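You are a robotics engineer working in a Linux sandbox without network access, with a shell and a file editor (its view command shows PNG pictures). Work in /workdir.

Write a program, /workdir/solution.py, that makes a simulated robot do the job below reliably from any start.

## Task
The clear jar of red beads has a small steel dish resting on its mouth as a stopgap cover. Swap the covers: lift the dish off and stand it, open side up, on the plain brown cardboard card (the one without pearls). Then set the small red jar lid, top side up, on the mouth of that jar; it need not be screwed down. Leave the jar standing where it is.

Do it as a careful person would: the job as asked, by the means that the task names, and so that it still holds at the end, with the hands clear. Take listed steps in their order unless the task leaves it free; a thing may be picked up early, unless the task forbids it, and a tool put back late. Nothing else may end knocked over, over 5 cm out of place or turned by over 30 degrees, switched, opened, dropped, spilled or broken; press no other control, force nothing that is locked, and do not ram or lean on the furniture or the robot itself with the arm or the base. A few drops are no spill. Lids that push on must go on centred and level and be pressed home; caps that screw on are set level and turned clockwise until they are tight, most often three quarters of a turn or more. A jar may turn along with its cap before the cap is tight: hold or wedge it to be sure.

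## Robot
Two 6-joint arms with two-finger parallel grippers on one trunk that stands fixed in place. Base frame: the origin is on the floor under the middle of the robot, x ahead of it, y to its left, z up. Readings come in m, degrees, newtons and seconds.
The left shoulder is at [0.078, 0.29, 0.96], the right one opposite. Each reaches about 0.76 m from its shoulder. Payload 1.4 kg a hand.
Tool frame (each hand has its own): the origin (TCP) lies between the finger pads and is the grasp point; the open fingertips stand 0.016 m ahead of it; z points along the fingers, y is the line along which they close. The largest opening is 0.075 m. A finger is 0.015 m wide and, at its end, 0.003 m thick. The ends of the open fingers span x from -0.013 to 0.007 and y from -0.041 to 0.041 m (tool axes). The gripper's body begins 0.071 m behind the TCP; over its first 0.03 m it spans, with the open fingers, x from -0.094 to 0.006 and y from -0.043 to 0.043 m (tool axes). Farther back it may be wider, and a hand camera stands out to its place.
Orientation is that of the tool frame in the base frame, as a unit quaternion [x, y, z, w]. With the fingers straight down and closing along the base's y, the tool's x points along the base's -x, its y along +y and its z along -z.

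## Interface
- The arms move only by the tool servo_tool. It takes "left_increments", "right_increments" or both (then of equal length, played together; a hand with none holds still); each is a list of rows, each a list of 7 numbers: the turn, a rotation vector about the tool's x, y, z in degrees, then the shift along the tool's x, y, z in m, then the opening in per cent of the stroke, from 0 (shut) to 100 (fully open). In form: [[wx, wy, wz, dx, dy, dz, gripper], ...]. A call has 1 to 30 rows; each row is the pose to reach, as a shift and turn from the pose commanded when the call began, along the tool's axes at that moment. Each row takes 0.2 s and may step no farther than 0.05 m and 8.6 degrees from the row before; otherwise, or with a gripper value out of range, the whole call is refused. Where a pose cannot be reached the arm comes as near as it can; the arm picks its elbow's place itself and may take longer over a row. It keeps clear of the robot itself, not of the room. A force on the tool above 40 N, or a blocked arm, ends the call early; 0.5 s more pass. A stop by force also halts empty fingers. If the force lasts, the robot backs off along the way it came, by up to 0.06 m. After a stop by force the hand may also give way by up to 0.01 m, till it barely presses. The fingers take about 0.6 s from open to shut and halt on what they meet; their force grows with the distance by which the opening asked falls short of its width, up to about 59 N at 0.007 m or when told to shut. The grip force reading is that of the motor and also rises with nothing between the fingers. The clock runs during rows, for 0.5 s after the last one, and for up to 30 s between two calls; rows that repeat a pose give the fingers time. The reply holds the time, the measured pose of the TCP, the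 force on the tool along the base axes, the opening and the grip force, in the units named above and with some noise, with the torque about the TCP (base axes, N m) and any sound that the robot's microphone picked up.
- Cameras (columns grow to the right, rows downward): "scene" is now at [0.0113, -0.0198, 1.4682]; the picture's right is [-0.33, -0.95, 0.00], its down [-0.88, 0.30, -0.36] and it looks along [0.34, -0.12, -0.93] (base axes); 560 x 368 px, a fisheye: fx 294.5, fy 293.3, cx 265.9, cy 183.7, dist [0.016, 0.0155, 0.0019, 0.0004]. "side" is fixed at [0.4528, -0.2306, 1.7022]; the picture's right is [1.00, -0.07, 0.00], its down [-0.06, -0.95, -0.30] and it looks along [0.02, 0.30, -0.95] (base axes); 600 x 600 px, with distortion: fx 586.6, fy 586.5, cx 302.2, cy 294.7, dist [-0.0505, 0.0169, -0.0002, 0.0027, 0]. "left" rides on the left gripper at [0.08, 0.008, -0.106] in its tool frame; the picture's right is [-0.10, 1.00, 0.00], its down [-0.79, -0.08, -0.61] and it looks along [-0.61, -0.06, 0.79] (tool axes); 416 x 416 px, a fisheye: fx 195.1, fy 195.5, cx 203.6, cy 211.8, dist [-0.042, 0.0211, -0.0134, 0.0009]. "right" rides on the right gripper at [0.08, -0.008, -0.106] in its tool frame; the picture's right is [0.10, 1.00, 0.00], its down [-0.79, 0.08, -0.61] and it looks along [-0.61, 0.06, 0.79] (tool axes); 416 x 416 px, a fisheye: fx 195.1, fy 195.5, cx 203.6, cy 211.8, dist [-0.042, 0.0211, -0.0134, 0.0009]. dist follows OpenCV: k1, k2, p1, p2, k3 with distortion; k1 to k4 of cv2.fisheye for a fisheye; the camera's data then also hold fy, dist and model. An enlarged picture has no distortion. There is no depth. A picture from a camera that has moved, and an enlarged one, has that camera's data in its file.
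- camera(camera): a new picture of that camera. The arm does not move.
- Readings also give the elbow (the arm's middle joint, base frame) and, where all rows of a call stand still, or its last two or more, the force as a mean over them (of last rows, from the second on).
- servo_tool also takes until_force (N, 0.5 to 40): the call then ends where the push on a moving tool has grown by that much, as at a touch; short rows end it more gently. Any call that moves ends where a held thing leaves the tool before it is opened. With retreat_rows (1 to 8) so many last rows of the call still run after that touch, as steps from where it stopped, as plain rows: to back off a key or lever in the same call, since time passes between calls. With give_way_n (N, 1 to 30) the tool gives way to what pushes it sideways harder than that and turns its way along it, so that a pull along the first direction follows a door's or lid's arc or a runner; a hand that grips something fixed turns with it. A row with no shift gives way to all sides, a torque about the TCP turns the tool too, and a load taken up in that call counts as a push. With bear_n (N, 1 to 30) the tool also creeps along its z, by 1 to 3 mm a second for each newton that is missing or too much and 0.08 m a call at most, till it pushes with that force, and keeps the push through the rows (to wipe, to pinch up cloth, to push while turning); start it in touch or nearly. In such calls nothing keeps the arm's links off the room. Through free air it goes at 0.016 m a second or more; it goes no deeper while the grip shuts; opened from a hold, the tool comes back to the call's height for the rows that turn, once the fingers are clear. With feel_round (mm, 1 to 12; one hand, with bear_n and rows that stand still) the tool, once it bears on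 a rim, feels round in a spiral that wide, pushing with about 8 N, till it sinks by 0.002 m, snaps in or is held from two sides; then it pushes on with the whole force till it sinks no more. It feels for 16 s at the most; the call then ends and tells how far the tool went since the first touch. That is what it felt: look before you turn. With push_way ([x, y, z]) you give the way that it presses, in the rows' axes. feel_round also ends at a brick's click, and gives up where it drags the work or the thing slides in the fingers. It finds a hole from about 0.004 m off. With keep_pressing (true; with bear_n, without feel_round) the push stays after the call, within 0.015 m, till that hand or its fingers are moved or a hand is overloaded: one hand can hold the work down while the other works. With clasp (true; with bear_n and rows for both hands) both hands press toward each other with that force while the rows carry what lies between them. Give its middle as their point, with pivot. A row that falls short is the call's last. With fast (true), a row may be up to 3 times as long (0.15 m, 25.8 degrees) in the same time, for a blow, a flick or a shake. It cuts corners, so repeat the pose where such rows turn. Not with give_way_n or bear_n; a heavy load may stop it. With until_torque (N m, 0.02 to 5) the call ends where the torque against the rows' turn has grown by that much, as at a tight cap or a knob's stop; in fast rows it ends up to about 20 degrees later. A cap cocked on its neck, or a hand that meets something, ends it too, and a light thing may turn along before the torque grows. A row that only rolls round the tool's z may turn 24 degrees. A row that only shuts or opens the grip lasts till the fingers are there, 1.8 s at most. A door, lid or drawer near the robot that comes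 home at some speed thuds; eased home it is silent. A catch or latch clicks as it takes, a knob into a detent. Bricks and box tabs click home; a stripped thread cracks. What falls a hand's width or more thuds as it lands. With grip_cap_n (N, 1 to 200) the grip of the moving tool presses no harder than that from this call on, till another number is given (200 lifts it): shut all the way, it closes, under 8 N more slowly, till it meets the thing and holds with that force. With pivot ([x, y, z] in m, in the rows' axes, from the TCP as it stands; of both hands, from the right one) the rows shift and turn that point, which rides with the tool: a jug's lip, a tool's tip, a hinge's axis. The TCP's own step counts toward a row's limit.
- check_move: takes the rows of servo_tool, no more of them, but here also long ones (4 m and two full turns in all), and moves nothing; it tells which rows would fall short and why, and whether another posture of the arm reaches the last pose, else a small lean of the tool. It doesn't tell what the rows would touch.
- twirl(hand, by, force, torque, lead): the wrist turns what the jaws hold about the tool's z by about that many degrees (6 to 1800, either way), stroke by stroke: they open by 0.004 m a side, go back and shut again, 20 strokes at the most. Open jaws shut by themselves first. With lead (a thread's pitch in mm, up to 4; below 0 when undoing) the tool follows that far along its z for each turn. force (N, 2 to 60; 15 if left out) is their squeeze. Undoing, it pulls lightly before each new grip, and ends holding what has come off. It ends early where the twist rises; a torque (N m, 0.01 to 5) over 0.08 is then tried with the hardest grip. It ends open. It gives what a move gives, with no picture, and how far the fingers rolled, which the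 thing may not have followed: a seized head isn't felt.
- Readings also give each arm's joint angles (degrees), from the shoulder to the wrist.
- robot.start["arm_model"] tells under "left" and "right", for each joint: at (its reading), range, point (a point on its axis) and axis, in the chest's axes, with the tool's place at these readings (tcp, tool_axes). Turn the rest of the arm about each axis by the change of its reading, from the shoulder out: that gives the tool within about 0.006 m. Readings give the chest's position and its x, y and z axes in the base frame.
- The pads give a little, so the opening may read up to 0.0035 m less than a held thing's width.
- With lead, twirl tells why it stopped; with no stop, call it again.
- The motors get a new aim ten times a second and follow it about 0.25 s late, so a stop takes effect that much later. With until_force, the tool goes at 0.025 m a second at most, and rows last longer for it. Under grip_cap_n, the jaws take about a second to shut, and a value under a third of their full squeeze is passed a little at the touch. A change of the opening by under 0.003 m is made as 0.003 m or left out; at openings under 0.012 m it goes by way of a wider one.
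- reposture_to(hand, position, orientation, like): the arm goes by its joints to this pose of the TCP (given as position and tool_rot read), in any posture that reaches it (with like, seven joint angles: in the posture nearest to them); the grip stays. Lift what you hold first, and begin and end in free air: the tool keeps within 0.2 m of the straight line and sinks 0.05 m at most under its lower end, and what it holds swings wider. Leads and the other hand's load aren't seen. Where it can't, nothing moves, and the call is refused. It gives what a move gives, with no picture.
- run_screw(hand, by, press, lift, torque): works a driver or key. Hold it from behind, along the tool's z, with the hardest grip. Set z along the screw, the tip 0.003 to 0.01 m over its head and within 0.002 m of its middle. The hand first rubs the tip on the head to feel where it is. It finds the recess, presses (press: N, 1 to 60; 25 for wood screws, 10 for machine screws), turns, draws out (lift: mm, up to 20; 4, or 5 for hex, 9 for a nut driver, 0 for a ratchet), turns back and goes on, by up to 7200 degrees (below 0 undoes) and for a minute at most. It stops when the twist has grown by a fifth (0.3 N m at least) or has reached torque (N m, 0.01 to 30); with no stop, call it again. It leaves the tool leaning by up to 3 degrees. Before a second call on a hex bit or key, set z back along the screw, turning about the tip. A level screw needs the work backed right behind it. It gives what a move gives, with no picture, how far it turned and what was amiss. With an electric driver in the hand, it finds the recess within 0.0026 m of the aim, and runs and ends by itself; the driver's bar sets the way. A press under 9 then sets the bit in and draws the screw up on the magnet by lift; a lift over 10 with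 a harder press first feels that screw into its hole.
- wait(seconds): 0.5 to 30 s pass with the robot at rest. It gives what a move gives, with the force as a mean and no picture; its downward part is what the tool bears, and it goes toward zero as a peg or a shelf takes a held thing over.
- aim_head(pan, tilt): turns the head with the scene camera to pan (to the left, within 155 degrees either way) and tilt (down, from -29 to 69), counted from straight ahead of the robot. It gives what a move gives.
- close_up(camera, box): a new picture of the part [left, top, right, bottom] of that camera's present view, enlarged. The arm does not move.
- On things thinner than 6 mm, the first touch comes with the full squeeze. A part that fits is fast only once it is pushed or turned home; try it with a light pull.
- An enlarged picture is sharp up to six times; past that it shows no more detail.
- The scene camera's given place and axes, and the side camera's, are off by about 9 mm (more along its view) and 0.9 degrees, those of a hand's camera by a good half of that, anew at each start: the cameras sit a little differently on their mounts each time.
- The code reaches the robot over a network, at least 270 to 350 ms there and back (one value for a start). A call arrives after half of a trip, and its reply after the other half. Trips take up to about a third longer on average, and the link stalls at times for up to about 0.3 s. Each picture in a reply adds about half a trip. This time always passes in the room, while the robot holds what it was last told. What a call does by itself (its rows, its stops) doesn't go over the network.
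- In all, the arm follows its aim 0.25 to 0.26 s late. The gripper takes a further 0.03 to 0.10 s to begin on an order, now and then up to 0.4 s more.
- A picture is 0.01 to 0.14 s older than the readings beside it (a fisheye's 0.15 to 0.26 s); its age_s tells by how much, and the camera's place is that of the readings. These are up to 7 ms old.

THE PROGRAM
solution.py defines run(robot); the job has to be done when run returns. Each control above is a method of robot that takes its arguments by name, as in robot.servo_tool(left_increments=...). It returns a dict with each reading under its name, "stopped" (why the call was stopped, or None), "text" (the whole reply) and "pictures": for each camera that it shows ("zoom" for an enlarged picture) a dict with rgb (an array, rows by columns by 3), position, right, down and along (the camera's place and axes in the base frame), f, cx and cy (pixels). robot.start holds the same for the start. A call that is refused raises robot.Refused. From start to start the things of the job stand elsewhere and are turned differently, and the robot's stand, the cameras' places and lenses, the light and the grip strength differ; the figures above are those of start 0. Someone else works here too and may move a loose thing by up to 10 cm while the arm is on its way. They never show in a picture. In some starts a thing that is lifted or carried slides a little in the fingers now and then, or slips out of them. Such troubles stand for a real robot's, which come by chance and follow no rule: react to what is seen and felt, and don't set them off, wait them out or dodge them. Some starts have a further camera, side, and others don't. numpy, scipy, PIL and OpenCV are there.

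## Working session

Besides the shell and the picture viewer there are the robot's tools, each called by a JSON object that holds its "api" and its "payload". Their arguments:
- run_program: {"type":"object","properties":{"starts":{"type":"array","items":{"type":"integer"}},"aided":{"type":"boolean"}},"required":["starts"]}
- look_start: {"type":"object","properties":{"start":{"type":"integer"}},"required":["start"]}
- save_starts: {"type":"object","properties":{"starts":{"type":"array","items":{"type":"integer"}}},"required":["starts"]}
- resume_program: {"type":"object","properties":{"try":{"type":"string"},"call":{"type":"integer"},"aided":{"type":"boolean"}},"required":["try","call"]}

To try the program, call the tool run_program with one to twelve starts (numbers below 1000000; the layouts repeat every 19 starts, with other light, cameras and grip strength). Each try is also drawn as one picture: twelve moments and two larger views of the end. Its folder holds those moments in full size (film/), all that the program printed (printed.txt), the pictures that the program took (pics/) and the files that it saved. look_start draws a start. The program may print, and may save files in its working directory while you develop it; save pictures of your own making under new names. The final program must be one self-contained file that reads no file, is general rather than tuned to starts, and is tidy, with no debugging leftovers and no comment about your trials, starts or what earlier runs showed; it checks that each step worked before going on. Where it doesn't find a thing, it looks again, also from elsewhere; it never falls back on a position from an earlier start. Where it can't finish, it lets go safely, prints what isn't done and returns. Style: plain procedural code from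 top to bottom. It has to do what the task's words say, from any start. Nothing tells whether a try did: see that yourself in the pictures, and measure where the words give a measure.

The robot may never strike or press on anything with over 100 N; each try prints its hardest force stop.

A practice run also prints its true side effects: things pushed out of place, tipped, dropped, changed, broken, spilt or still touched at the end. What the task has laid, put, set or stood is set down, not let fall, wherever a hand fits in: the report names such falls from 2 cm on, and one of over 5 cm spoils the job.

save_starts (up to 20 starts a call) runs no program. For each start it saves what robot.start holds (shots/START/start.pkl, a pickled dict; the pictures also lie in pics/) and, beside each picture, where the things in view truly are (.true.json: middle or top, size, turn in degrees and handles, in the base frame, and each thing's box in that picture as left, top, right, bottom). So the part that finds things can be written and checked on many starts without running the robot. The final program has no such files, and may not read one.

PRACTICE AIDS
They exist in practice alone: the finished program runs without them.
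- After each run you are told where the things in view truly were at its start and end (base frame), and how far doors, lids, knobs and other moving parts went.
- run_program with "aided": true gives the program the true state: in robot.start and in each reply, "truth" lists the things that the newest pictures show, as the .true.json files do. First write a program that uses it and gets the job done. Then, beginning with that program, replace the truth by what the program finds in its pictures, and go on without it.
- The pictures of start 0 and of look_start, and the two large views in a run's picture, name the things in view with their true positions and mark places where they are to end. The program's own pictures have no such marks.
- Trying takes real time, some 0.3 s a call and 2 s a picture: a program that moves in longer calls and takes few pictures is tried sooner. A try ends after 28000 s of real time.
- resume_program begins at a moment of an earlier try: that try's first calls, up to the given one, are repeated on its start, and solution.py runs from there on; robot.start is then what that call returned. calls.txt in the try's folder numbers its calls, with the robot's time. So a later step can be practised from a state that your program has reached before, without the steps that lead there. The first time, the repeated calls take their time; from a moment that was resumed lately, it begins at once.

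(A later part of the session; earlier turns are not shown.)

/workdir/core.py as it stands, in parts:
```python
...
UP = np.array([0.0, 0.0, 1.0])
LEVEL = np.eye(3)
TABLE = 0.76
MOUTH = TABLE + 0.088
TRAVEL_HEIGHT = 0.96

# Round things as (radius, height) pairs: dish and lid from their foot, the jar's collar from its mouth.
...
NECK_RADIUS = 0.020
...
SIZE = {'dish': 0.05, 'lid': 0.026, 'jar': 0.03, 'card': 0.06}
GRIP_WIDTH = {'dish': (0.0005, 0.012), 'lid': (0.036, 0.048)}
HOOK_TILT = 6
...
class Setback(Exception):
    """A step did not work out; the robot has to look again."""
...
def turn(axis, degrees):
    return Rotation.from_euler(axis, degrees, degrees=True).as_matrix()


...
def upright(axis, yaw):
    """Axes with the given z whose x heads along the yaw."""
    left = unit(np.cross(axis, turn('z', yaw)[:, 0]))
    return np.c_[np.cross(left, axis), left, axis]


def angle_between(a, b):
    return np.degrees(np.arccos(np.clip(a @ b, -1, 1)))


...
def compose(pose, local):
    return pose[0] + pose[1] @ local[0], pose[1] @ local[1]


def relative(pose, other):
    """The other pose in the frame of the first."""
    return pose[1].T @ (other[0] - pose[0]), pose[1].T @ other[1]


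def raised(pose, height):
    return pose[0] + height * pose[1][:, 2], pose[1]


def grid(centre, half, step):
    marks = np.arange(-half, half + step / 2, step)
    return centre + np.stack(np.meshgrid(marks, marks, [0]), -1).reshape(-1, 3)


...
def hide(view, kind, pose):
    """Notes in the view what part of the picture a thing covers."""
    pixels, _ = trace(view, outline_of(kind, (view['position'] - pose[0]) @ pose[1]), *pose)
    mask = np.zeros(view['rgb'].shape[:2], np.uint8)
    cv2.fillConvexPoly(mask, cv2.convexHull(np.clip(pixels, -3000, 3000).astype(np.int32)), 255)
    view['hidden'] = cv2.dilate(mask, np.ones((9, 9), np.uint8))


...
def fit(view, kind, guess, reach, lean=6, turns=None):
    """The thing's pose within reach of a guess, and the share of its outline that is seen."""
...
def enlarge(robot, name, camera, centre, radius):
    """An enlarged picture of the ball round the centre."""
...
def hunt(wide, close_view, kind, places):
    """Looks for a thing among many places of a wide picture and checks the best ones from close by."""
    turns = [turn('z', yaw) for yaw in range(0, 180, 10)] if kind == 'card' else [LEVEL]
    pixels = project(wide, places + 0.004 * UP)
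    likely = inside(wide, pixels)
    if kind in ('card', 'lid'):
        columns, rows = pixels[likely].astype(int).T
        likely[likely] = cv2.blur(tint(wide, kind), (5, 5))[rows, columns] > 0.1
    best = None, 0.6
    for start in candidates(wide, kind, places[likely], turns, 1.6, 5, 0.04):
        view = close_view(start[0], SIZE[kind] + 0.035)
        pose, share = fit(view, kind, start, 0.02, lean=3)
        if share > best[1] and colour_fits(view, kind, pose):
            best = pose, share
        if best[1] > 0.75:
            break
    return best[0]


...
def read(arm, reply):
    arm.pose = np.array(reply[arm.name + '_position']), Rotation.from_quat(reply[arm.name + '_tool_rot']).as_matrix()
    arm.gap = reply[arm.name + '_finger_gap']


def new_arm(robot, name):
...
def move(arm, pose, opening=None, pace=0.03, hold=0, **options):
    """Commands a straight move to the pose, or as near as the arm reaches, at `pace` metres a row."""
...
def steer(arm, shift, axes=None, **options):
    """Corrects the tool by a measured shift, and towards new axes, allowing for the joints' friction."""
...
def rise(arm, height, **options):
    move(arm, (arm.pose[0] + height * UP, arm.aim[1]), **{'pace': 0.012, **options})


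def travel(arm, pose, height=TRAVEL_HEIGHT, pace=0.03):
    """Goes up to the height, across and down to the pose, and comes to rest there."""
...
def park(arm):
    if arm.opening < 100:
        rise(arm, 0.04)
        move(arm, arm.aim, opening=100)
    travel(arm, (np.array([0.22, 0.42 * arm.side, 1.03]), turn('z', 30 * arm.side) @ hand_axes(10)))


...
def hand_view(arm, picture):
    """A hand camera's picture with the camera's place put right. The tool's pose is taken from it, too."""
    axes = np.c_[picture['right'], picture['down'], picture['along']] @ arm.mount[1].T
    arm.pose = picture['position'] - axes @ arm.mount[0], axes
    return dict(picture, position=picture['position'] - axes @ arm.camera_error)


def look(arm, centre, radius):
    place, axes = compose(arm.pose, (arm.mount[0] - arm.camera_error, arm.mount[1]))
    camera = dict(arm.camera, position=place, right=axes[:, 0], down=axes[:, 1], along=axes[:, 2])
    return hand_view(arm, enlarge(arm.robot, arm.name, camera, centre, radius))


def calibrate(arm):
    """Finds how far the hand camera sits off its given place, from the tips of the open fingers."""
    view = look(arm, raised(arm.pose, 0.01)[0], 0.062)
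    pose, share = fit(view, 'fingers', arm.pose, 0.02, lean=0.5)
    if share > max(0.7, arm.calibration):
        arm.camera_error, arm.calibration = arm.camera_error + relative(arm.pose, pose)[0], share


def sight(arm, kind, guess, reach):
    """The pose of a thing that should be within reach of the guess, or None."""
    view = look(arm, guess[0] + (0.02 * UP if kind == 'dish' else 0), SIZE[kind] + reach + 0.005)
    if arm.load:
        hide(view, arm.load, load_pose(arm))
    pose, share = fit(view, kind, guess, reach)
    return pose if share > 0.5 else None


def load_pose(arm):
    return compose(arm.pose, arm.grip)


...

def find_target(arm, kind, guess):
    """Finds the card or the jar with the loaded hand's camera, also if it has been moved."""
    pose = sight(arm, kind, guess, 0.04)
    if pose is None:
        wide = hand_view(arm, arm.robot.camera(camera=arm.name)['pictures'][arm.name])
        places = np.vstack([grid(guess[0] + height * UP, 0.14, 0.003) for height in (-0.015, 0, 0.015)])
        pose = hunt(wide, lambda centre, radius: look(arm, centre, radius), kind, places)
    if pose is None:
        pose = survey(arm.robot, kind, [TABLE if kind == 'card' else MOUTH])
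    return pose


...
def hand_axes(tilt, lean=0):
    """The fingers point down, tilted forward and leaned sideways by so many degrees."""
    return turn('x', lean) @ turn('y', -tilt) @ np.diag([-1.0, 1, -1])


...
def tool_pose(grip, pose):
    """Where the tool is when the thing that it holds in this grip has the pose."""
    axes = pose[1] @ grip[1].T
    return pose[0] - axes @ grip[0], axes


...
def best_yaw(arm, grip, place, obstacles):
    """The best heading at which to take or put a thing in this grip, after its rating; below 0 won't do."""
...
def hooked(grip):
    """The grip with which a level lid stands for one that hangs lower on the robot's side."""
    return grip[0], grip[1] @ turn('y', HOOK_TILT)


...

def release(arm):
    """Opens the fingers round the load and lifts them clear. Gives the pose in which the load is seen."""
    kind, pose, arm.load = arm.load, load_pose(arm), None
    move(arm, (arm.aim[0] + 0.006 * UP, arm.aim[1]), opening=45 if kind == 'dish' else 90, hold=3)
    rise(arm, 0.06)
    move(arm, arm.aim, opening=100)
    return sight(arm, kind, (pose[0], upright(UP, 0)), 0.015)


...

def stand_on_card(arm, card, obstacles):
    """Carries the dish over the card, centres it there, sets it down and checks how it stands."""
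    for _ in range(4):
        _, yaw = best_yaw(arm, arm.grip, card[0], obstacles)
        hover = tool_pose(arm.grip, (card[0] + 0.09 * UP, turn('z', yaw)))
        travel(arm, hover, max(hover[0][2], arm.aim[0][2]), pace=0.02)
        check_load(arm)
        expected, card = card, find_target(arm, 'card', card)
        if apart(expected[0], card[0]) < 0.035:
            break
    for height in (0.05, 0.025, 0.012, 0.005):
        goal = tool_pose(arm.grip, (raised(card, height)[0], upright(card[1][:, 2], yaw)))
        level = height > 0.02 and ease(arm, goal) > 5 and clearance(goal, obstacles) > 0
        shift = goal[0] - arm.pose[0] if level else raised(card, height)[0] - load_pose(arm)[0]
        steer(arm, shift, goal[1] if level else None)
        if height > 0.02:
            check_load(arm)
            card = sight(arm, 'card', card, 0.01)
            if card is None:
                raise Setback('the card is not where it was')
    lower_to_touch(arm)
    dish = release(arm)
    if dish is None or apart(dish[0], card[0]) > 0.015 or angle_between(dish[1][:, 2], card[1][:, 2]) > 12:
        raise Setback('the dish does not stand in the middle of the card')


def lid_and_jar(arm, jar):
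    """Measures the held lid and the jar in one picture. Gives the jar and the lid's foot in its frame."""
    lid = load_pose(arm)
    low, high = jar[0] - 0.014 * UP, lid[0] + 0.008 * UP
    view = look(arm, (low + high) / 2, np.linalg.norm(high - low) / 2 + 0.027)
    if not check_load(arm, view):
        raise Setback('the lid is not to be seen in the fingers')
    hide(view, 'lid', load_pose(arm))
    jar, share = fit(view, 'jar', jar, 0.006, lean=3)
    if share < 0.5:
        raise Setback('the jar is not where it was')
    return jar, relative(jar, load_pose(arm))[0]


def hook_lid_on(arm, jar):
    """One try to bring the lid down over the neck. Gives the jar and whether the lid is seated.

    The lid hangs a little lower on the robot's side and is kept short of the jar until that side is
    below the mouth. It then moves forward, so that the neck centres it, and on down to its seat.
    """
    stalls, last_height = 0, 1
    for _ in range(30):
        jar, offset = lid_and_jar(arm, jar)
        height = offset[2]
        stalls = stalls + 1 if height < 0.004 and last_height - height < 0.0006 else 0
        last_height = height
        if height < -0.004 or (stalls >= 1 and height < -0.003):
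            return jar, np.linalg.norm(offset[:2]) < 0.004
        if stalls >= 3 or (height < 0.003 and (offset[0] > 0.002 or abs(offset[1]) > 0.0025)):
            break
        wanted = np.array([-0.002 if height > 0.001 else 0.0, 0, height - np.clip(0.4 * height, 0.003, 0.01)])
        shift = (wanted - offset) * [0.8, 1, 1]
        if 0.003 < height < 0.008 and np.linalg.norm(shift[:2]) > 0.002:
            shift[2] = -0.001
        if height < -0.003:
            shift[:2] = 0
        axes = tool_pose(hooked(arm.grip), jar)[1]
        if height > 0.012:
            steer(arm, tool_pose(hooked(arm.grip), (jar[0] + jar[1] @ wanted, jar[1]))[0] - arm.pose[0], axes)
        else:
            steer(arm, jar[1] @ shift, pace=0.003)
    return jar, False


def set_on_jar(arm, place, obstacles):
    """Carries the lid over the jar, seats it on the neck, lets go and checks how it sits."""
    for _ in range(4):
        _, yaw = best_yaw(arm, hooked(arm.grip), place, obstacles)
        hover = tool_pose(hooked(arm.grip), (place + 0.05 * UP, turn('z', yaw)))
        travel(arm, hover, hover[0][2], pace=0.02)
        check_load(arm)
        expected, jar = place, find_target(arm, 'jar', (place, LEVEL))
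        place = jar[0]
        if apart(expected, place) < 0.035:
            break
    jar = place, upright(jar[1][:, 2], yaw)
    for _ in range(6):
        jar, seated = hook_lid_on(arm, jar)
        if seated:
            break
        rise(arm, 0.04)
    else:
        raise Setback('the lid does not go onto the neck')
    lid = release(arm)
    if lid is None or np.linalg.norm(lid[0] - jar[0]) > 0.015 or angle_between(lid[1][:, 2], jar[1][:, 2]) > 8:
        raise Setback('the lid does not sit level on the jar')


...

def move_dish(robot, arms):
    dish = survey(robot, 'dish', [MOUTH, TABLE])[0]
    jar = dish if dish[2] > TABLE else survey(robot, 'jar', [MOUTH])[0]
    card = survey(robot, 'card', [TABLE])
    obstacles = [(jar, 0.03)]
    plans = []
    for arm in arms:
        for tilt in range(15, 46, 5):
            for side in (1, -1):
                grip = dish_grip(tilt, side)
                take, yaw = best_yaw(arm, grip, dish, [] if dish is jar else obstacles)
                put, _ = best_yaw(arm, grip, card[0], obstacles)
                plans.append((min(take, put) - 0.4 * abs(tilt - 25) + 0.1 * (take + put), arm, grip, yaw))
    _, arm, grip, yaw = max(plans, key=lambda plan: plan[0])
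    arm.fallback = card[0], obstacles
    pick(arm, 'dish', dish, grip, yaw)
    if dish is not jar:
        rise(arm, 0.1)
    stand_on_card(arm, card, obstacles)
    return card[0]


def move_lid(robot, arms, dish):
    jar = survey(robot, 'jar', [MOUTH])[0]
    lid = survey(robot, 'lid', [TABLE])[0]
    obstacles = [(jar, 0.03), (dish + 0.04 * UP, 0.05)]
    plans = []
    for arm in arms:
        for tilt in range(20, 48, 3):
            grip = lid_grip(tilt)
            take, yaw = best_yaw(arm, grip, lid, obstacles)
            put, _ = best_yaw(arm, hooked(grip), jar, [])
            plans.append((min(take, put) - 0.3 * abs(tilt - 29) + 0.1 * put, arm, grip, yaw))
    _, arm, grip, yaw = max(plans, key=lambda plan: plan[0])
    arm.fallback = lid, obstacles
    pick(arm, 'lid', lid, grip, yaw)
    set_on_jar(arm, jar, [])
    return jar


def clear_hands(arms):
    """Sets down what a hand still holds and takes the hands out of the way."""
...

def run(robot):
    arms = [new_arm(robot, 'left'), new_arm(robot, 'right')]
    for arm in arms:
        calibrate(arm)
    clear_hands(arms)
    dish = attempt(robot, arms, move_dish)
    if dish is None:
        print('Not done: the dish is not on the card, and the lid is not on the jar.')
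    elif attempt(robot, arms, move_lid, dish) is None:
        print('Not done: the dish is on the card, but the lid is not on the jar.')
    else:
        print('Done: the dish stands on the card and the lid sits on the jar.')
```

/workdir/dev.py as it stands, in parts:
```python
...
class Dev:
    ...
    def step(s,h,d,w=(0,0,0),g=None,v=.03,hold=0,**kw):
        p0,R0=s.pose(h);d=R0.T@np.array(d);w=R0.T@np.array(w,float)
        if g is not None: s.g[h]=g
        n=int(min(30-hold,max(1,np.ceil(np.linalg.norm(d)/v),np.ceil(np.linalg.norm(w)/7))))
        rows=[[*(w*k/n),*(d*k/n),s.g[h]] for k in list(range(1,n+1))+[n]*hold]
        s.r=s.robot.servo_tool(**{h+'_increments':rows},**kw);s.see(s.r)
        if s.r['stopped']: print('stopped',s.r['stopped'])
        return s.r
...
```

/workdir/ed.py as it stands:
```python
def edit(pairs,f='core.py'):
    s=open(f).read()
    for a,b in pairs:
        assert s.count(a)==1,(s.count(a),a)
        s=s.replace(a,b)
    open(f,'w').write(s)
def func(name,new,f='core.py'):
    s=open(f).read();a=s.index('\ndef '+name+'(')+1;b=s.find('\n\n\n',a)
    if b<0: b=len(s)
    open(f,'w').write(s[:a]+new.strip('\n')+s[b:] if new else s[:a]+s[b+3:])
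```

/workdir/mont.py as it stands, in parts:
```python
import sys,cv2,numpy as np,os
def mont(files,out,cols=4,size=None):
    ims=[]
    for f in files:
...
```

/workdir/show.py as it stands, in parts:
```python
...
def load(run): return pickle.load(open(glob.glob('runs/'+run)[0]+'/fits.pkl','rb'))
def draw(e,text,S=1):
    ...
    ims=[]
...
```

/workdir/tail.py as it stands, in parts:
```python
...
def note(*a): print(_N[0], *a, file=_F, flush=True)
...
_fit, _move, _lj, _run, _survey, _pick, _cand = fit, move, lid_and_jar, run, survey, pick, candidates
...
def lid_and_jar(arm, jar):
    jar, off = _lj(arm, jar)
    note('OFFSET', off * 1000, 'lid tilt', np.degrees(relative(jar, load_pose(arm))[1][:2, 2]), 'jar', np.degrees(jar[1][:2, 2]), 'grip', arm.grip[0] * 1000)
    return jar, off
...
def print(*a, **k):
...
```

```bash
cd /workdir && cat > t6.py <<'E'
import sys,glob,pickle,numpy as np,cv2
from core import *
from show import draw
from mont import mont
np.set_printoptions(precision=1,suppress=True)
ims=[]
for d in sorted(glob.glob('runs/009*')+glob.glob('runs/010*')+glob.glob('runs/012*')):
    L=pickle.load(open(d+'/fits.pkl','rb'))
    for i,e in enumerate(L):
        if e['who']=='sight<release' and e['kind']=='lid':
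            v=dict(e['view']);lid,s=fit(v,'lid',e['pose'],.004)
            hide(v,'lid',lid)
            jar,sj=fit(v,'jar',raised(lid,.0045),.006,lean=3)
            o=relative(jar,lid)
            print(d,'%.2f %.2f'%(s,sj),o[0]*1000,np.degrees(o[1][:2,2]))
            ims.append(draw(dict(view=v,kind='jar',pose=jar,share=sj),d[5:]))
mont(ims,'pics/m.png',4,380)
E
python t6.py
```

```text
runs/009_start2 0.95 0.98 [-0.7 -0.8 -5.6] [-0.2 -0.3]
runs/009_start9 0.97 0.98 [-0.1 -0.1 -7.1] [0.8 0.8]
runs/010_start13 0.96 0.00 [ 0.  -0.  -4.5] [-0.  0.]
runs/010_start13 0.98 0.00 [-0.  -0.  -4.5] [-0.  0.]
runs/010_start13 0.99 0.98 [ 0.3 -0.2 -7.5] [ 1.5 -0.7]
runs/010_start18 0.97 1.00 [-0.4  0.1 -7. ] [ 1.2 -0.1]
runs/010_start6 0.96 0.00 [ 0.   0.  -4.5] [ 0. -0.]
runs/010_start6 0.96 0.96 [-0.8 -0.9 -6.1] [0.6 0.6]
runs/010_start7 0.87 1.00 [-0.9 -0.6 -5.5] [-0.7 -0.1]
runs/012_start0 0.98 1.00 [-1.3 -0.9 -5.8] [ 0.2 -0.2]
runs/012_start1 0.98 1.00 [-0.7 -0.5 -6.1] [0.4 0.1]
runs/012_start10 0.93 0.97 [-0.7 -0.6 -6.2] [0.3 0.2]
runs/012_start13 0.95 1.00 [-0.3 -0.3 -6.7] [0.3 0.6]
runs/012_start3 0.96 0.98 [ 0.3  0.2 -7.7] [0.9 1.4]
runs/012_start6 0.99 0.96 [-0.1 -0.3 -7. ] [0.5 1. ]
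```

View /workdir/pics/m.png

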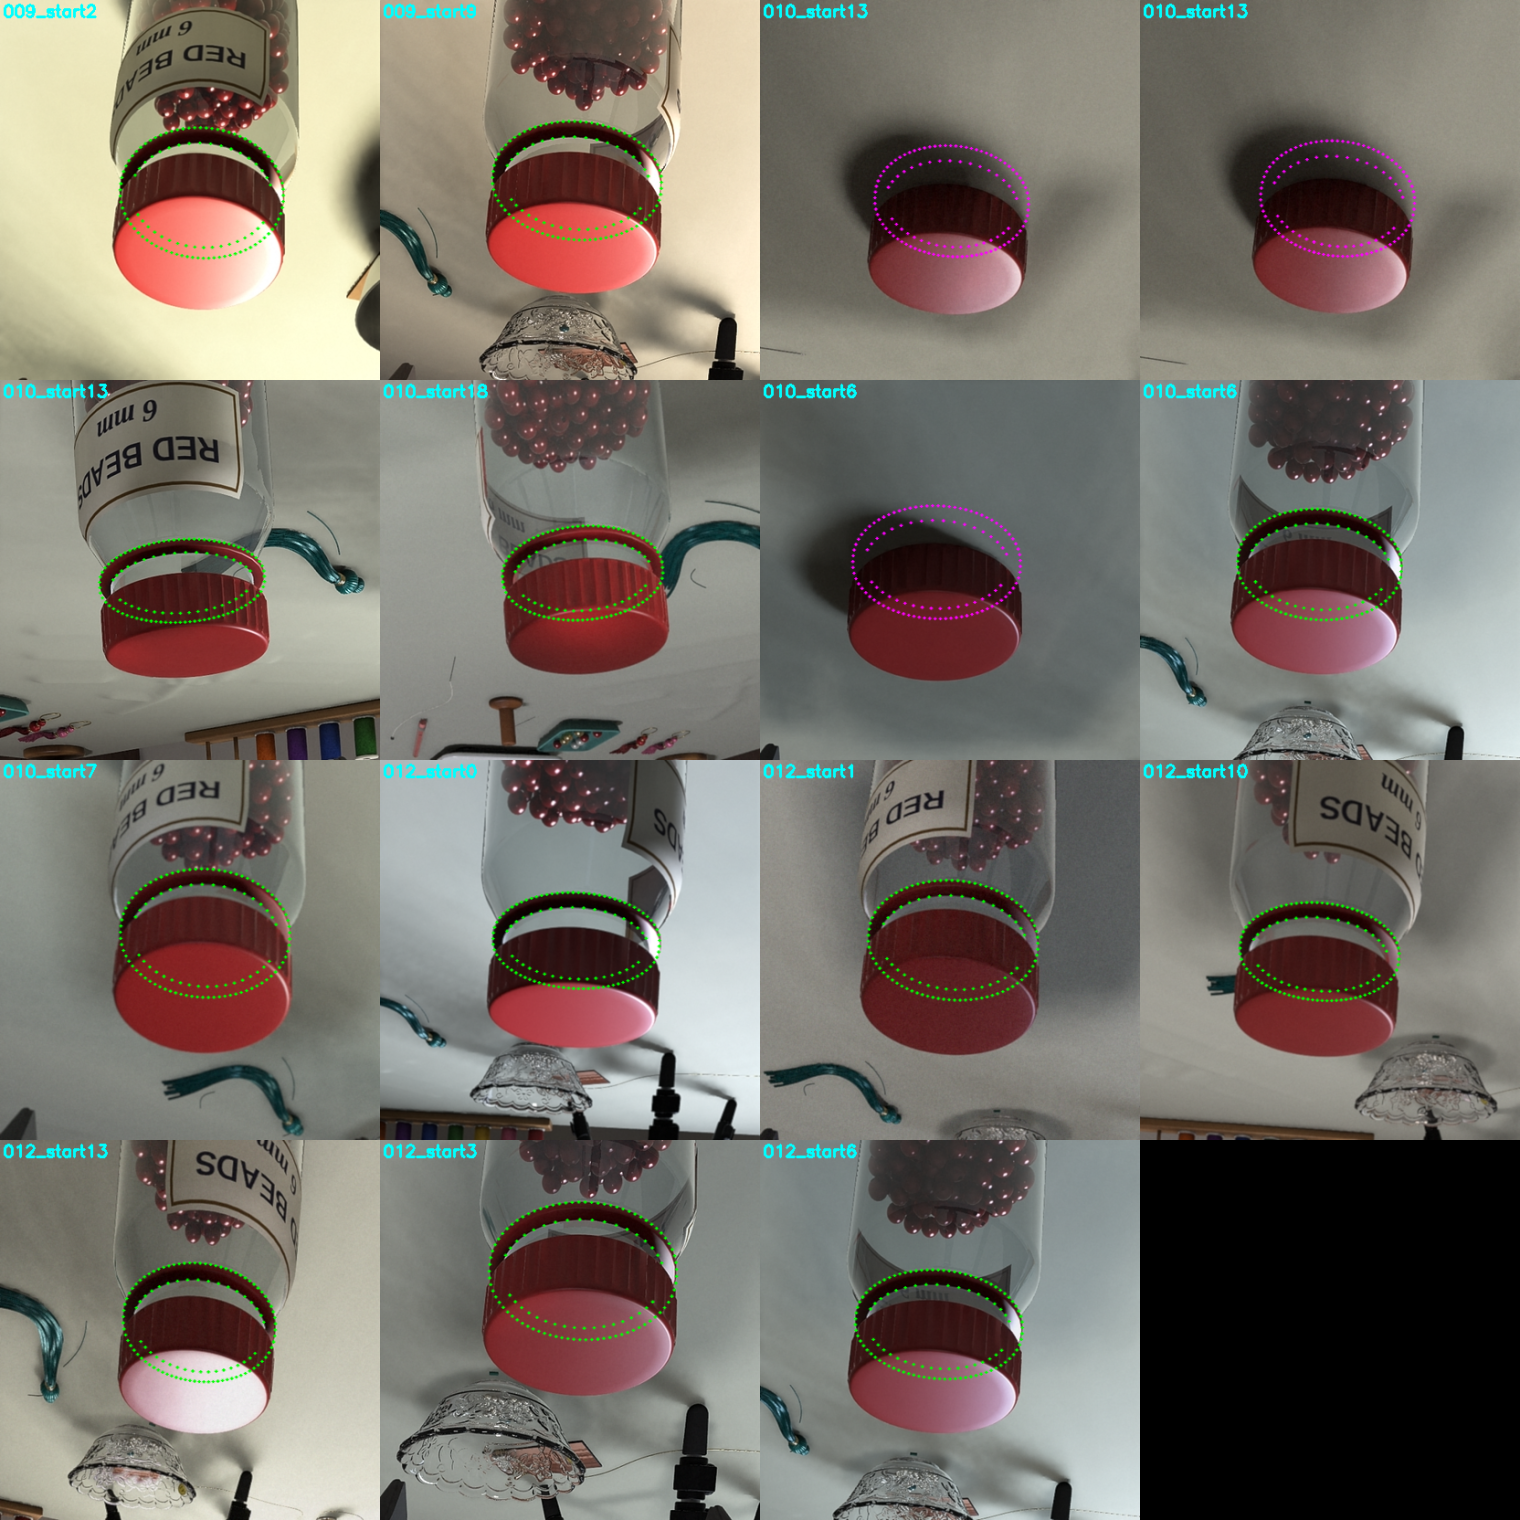

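```bash
cd /workdir && cp core.py core_v1.py && python - <<'E'
from ed import *
edit([("MOUTH = TABLE + 0.088\n","MOUTH = TABLE + 0.088\nSEAT = MOUTH - 0.0065\n"),
("GRIP_WIDTH = {","LEAST_SHARE = {'dish': 0.55, 'lid': 0.7, 'jar': 0.6, 'card': 0.65}\nGRIP_WIDTH = {"),
("    best = None, 0.6\n","    best = None, LEAST_SHARE[kind]\n"),
("        if best[1] > 0.75:\n            break\n    return best[0]","        if best[1] > LEAST_SHARE[kind] + 0.15:\n            break\n    return best[0]"),
("    return pose if share > 0.5 else None","    return pose if share > LEAST_SHARE[kind] else None"),
])
func('survey','''
def survey(robot, kind, places):
    """Looks for a thing with the head camera, turning the head if need be. Gives its pose, or None."""
    for pan, tilt in ((3, 58), (-25, 52), (30, 60)):
        robot.aim_head(pan=pan, tilt=tilt)
        camera = robot.camera(camera='scene')['pictures']['scene']
        wide = enlarge(robot, 'scene', camera, camera['position'] + camera['along'], 0.46)
        pose = hunt(wide, lambda centre, radius: enlarge(robot, 'scene', camera, centre, radius), kind, places)
        if pose is not None:
            height = places[np.argmin(np.abs(places[:, 2] - pose[0][2])), 2]
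            sight = pose[0] - camera['position']
            return pose[0] + sight * (height - pose[0][2]) / sight[2], pose[1]
    return None


def table_places(heights):
    """The places in front of the robot at which a thing may be."""
    places = np.vstack([grid(np.array([0.5, 0, height]), 0.5, 0.004) for height in heights])
    return places[(places[:, 0] > 0.12) & (places[:, 0] < 0.85)]
''')
func('find_target','''
def search(arm, kind, places):
    """Looks for a thing in the whole view of a hand camera. Gives its pose, or None."""
    wide = hand_view(arm, arm.robot.camera(camera=arm.name)['pictures'][arm.name])
    return hunt(wide, lambda centre, radius: look(arm, centre, radius), kind, places)


def find_near(arm, kind, guess):
    """Finds a thing from the hand's place above it, also if it has been moved."""
    pose = sight(arm, kind, guess, 0.04)
    if pose is None:
        pose = search(arm, kind, np.vstack([grid(guess[0] + lift * UP, 0.14, 0.003) for lift in (-0.015, 0, 0.015)]))
    if pose is None:
        pose = survey(arm.robot, kind, table_places([TABLE if kind == 'card' else MOUTH]))
    if pose is None:
        raise Setback(f'the {kind} is not where it was')
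    return pose


def locate(arms, known, kind, heights):
    """Finds a thing that stands at one of the heights, with the head or else with a hand, and notes its pose.

    A thing that shows from nowhere may lie under another one; then it is sought where it was last seen.
    """
    places = table_places(heights)
    pose = survey(arms[0].robot, kind, places)
    for arm in arms:
        if pose is None:
            travel(arm, (np.array([0.3, 0.2 * arm.side, 1.0]), turn('z', -25 * arm.side) @ hand_axes(10)))
            pose = search(arm, kind, places)
            park(arm)
    if pose is not None:
        height = min(heights, key=lambda level: abs(level - pose[0][2]))
        known[kind] = np.r_[pose[0][:2], height], upright(UP, np.degrees(np.arctan2(*pose[1][1::-1, 0])))
    if kind not in known:
        raise Setback(f'the {kind} is not to be seen')
    return known[kind]
''')
func('release','''
def release(arm):
    """Opens the fingers round the load and lifts them clear."""
    kind, arm.load = arm.load, None
    move(arm, (arm.aim[0] + 0.006 * UP, arm.aim[1]), opening=45 if kind == 'dish' else 90, hold=3)
    rise(arm, 0.06)
    move(arm, arm.aim, opening=100)
''')
edit([("find_target(arm, 'card', card)","find_near(arm, 'card', card)"),("find_target(arm, 'jar', (place, LEVEL))","find_near(arm, 'jar', (place, LEVEL))"),
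("    dish = release(arm)\n","    release(arm)\n    dish = sight(arm, 'dish', card, 0.02)\n"),
("Gives the jar and the lid's foot in its frame.","Gives the jar's pose and the lid's in its frame."),
("    return jar, relative(jar, load_pose(arm))[0]","    return jar, relative(jar, load_pose(arm))")])
func('hook_lid_on','''
def hook_lid_on(arm, jar):
    """One try to bring the lid down over the neck. Gives the jar's pose and whether the lid has got to its seat.

    The lid hangs a little lower on the robot's side and is kept short of the jar until that side is
    below the mouth. It then moves forward, so that the neck centres it, and on down to its seat.
    Where it pushes the jar's mouth aside, the hand brings it back.
    """
    at_rest, stalls, last_height = jar, 0, 1
    for _ in range(30):
        jar, (offset, axes) = lid_and_jar(arm, jar)
        height = offset[2]
        lowest = height - NECK_RADIUS * np.linalg.norm(axes[:2, 2])
        if lowest > 0:
            at_rest = jar
        pushed = relative(at_rest, jar)[0] * [1, 1, 0]
        stalls = stalls + 1 if height < 0.004 and last_height - height < 0.0006 else 0
        last_height = height
        if lowest < (-0.005 if stalls else -0.006) and np.linalg.norm(offset[:2]) < 0.003:
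            return at_rest, True
        astray = height < 0.003 and (offset[0] > 0.002 or abs(offset[1]) > 0.0025)
        if astray or stalls >= 4 or height < -0.008 or np.linalg.norm(pushed) > 0.006:
            break
        wanted = np.array([-0.002 if height > 0.001 else -0.0005, 0, height - np.clip(0.4 * height, 0.003, 0.01)])
        if height > 0.012:
            goal = tool_pose(hooked(arm.grip), compose(jar, (wanted, LEVEL)))
            steer(arm, goal[0] - arm.pose[0], goal[1])
            continue
        shift = (wanted - offset) * [0.8, 1, 1] - 1.5 * (pushed - np.clip(pushed, -0.0008, 0.0008))
        if 0.003 < height < 0.008 and np.linalg.norm(shift[:2]) > 0.002:
            shift[2] = -0.001
        steer(arm, jar[1] @ shift, pace=0.003)
    return at_rest, False


def sits_on_jar(arm, jar):
    """Whether the lid, let go, is seen to sit centred, level and down over the neck."""
    view = look(arm, jar[0], 0.046)
    lid, lid_share = fit(view, 'lid', raised(jar, SEAT - MOUTH), 0.015)
    hide(view, 'lid', lid)
    jar, jar_share = fit(view, 'jar', raised(lid, 0.0045), 0.006, lean=3)
    offset, axes = relative(jar, lid)
    return (min(lid_share, jar_share) > 0.6 and offset[2] < -0.0045 and np.linalg.norm(offset[:2]) < 0.003
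            and angle_between(axes[:, 2], UP) < 4)
''')
edit([("""    lid = release(arm)
    if lid is None or np.linalg.norm(lid[0] - jar[0]) > 0.015 or angle_between(lid[1][:, 2], jar[1][:, 2]) > 8:
""","""    release(arm)
    if not sits_on_jar(arm, jar):
"""),
("""def move_dish(robot, arms):
    dish = survey(robot, 'dish', [MOUTH, TABLE])[0]
    jar = dish if dish[2] > TABLE else survey(robot, 'jar', [MOUTH])[0]
    card = survey(robot, 'card', [TABLE])
""","""def move_dish(arms, known):
    dish = locate(arms, known, 'dish', [MOUTH, TABLE])[0]
    jar = dish if dish[2] > TABLE else locate(arms, known, 'jar', [MOUTH])[0]
    card = locate(arms, known, 'card', [TABLE])
"""),
("""    stand_on_card(arm, card, obstacles)
    return card[0]
""","""    known['dish'] = stand_on_card(arm, card, obstacles)
"""),
("""        raise Setback('the dish does not stand in the middle of the card')
""","""        raise Setback('the dish does not stand in the middle of the card')
    return dish
"""),
("""def move_lid(robot, arms, dish):
    jar = survey(robot, 'jar', [MOUTH])[0]
    lid = survey(robot, 'lid', [TABLE])[0]
    obstacles = [(jar, 0.03), (dish + 0.04 * UP, 0.05)]
""","""def move_lid(arms, known):
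    lid = locate(arms, known, 'lid', [TABLE, SEAT])[0]
    jar = np.r_[lid[:2], MOUTH] if lid[2] > TABLE else locate(arms, known, 'jar', [MOUTH])[0]
    obstacles = [(jar, 0.03), (known['dish'][0] + 0.04 * UP, 0.05)]
"""),
("take, yaw = best_yaw(arm, grip, lid, obstacles)","take, yaw = best_yaw(arm, grip, lid, [] if lid[2] > TABLE else obstacles)"),
("    set_on_jar(arm, jar, [])\n    return jar\n","    set_on_jar(arm, jar, [])\n"),
])
func('attempt','''
def attempt(step, arms, known):
    """Tries a step until it works, and clears the hands after each try. Gives whether it has worked."""
    for _ in range(5):
        try:
            step(arms, known)
            return True
        except (Setback, arms[0].robot.Refused) as trouble:
            print(trouble)
        finally:
            clear_hands(arms)
    return False
''')
func('run','''
def run(robot):
    arms = [new_arm(robot, 'left'), new_arm(robot, 'right')]
    for arm in arms:
        calibrate(arm)
    clear_hands(arms)
    known = {}
    if not attempt(move_dish, arms, known):
        print('Not done: the dish is not on the card, and the lid is not on the jar.')
    elif not attempt(move_lid, arms, known):
        print('Not done: the dish is on the card, but the lid is not on the jar.')
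    else:
        print('Done: the dish stands on the card and the lid sits on the jar.')
''')
s=open('core.py').read()
if not s.endswith('\n'): open('core.py','a').write('\n')
edit([("""    jar, off = _lj(arm, jar)
    note('OFFSET', off * 1000,""","""    jar, off = _lj(arm, jar)
    note('OFFSET', off[0] * 1000,""")],'tail.py')
E
cat core.py tail.py > solution.py; python -c "import solution"; rm -f notes.txt
```

```text
(no output)
```

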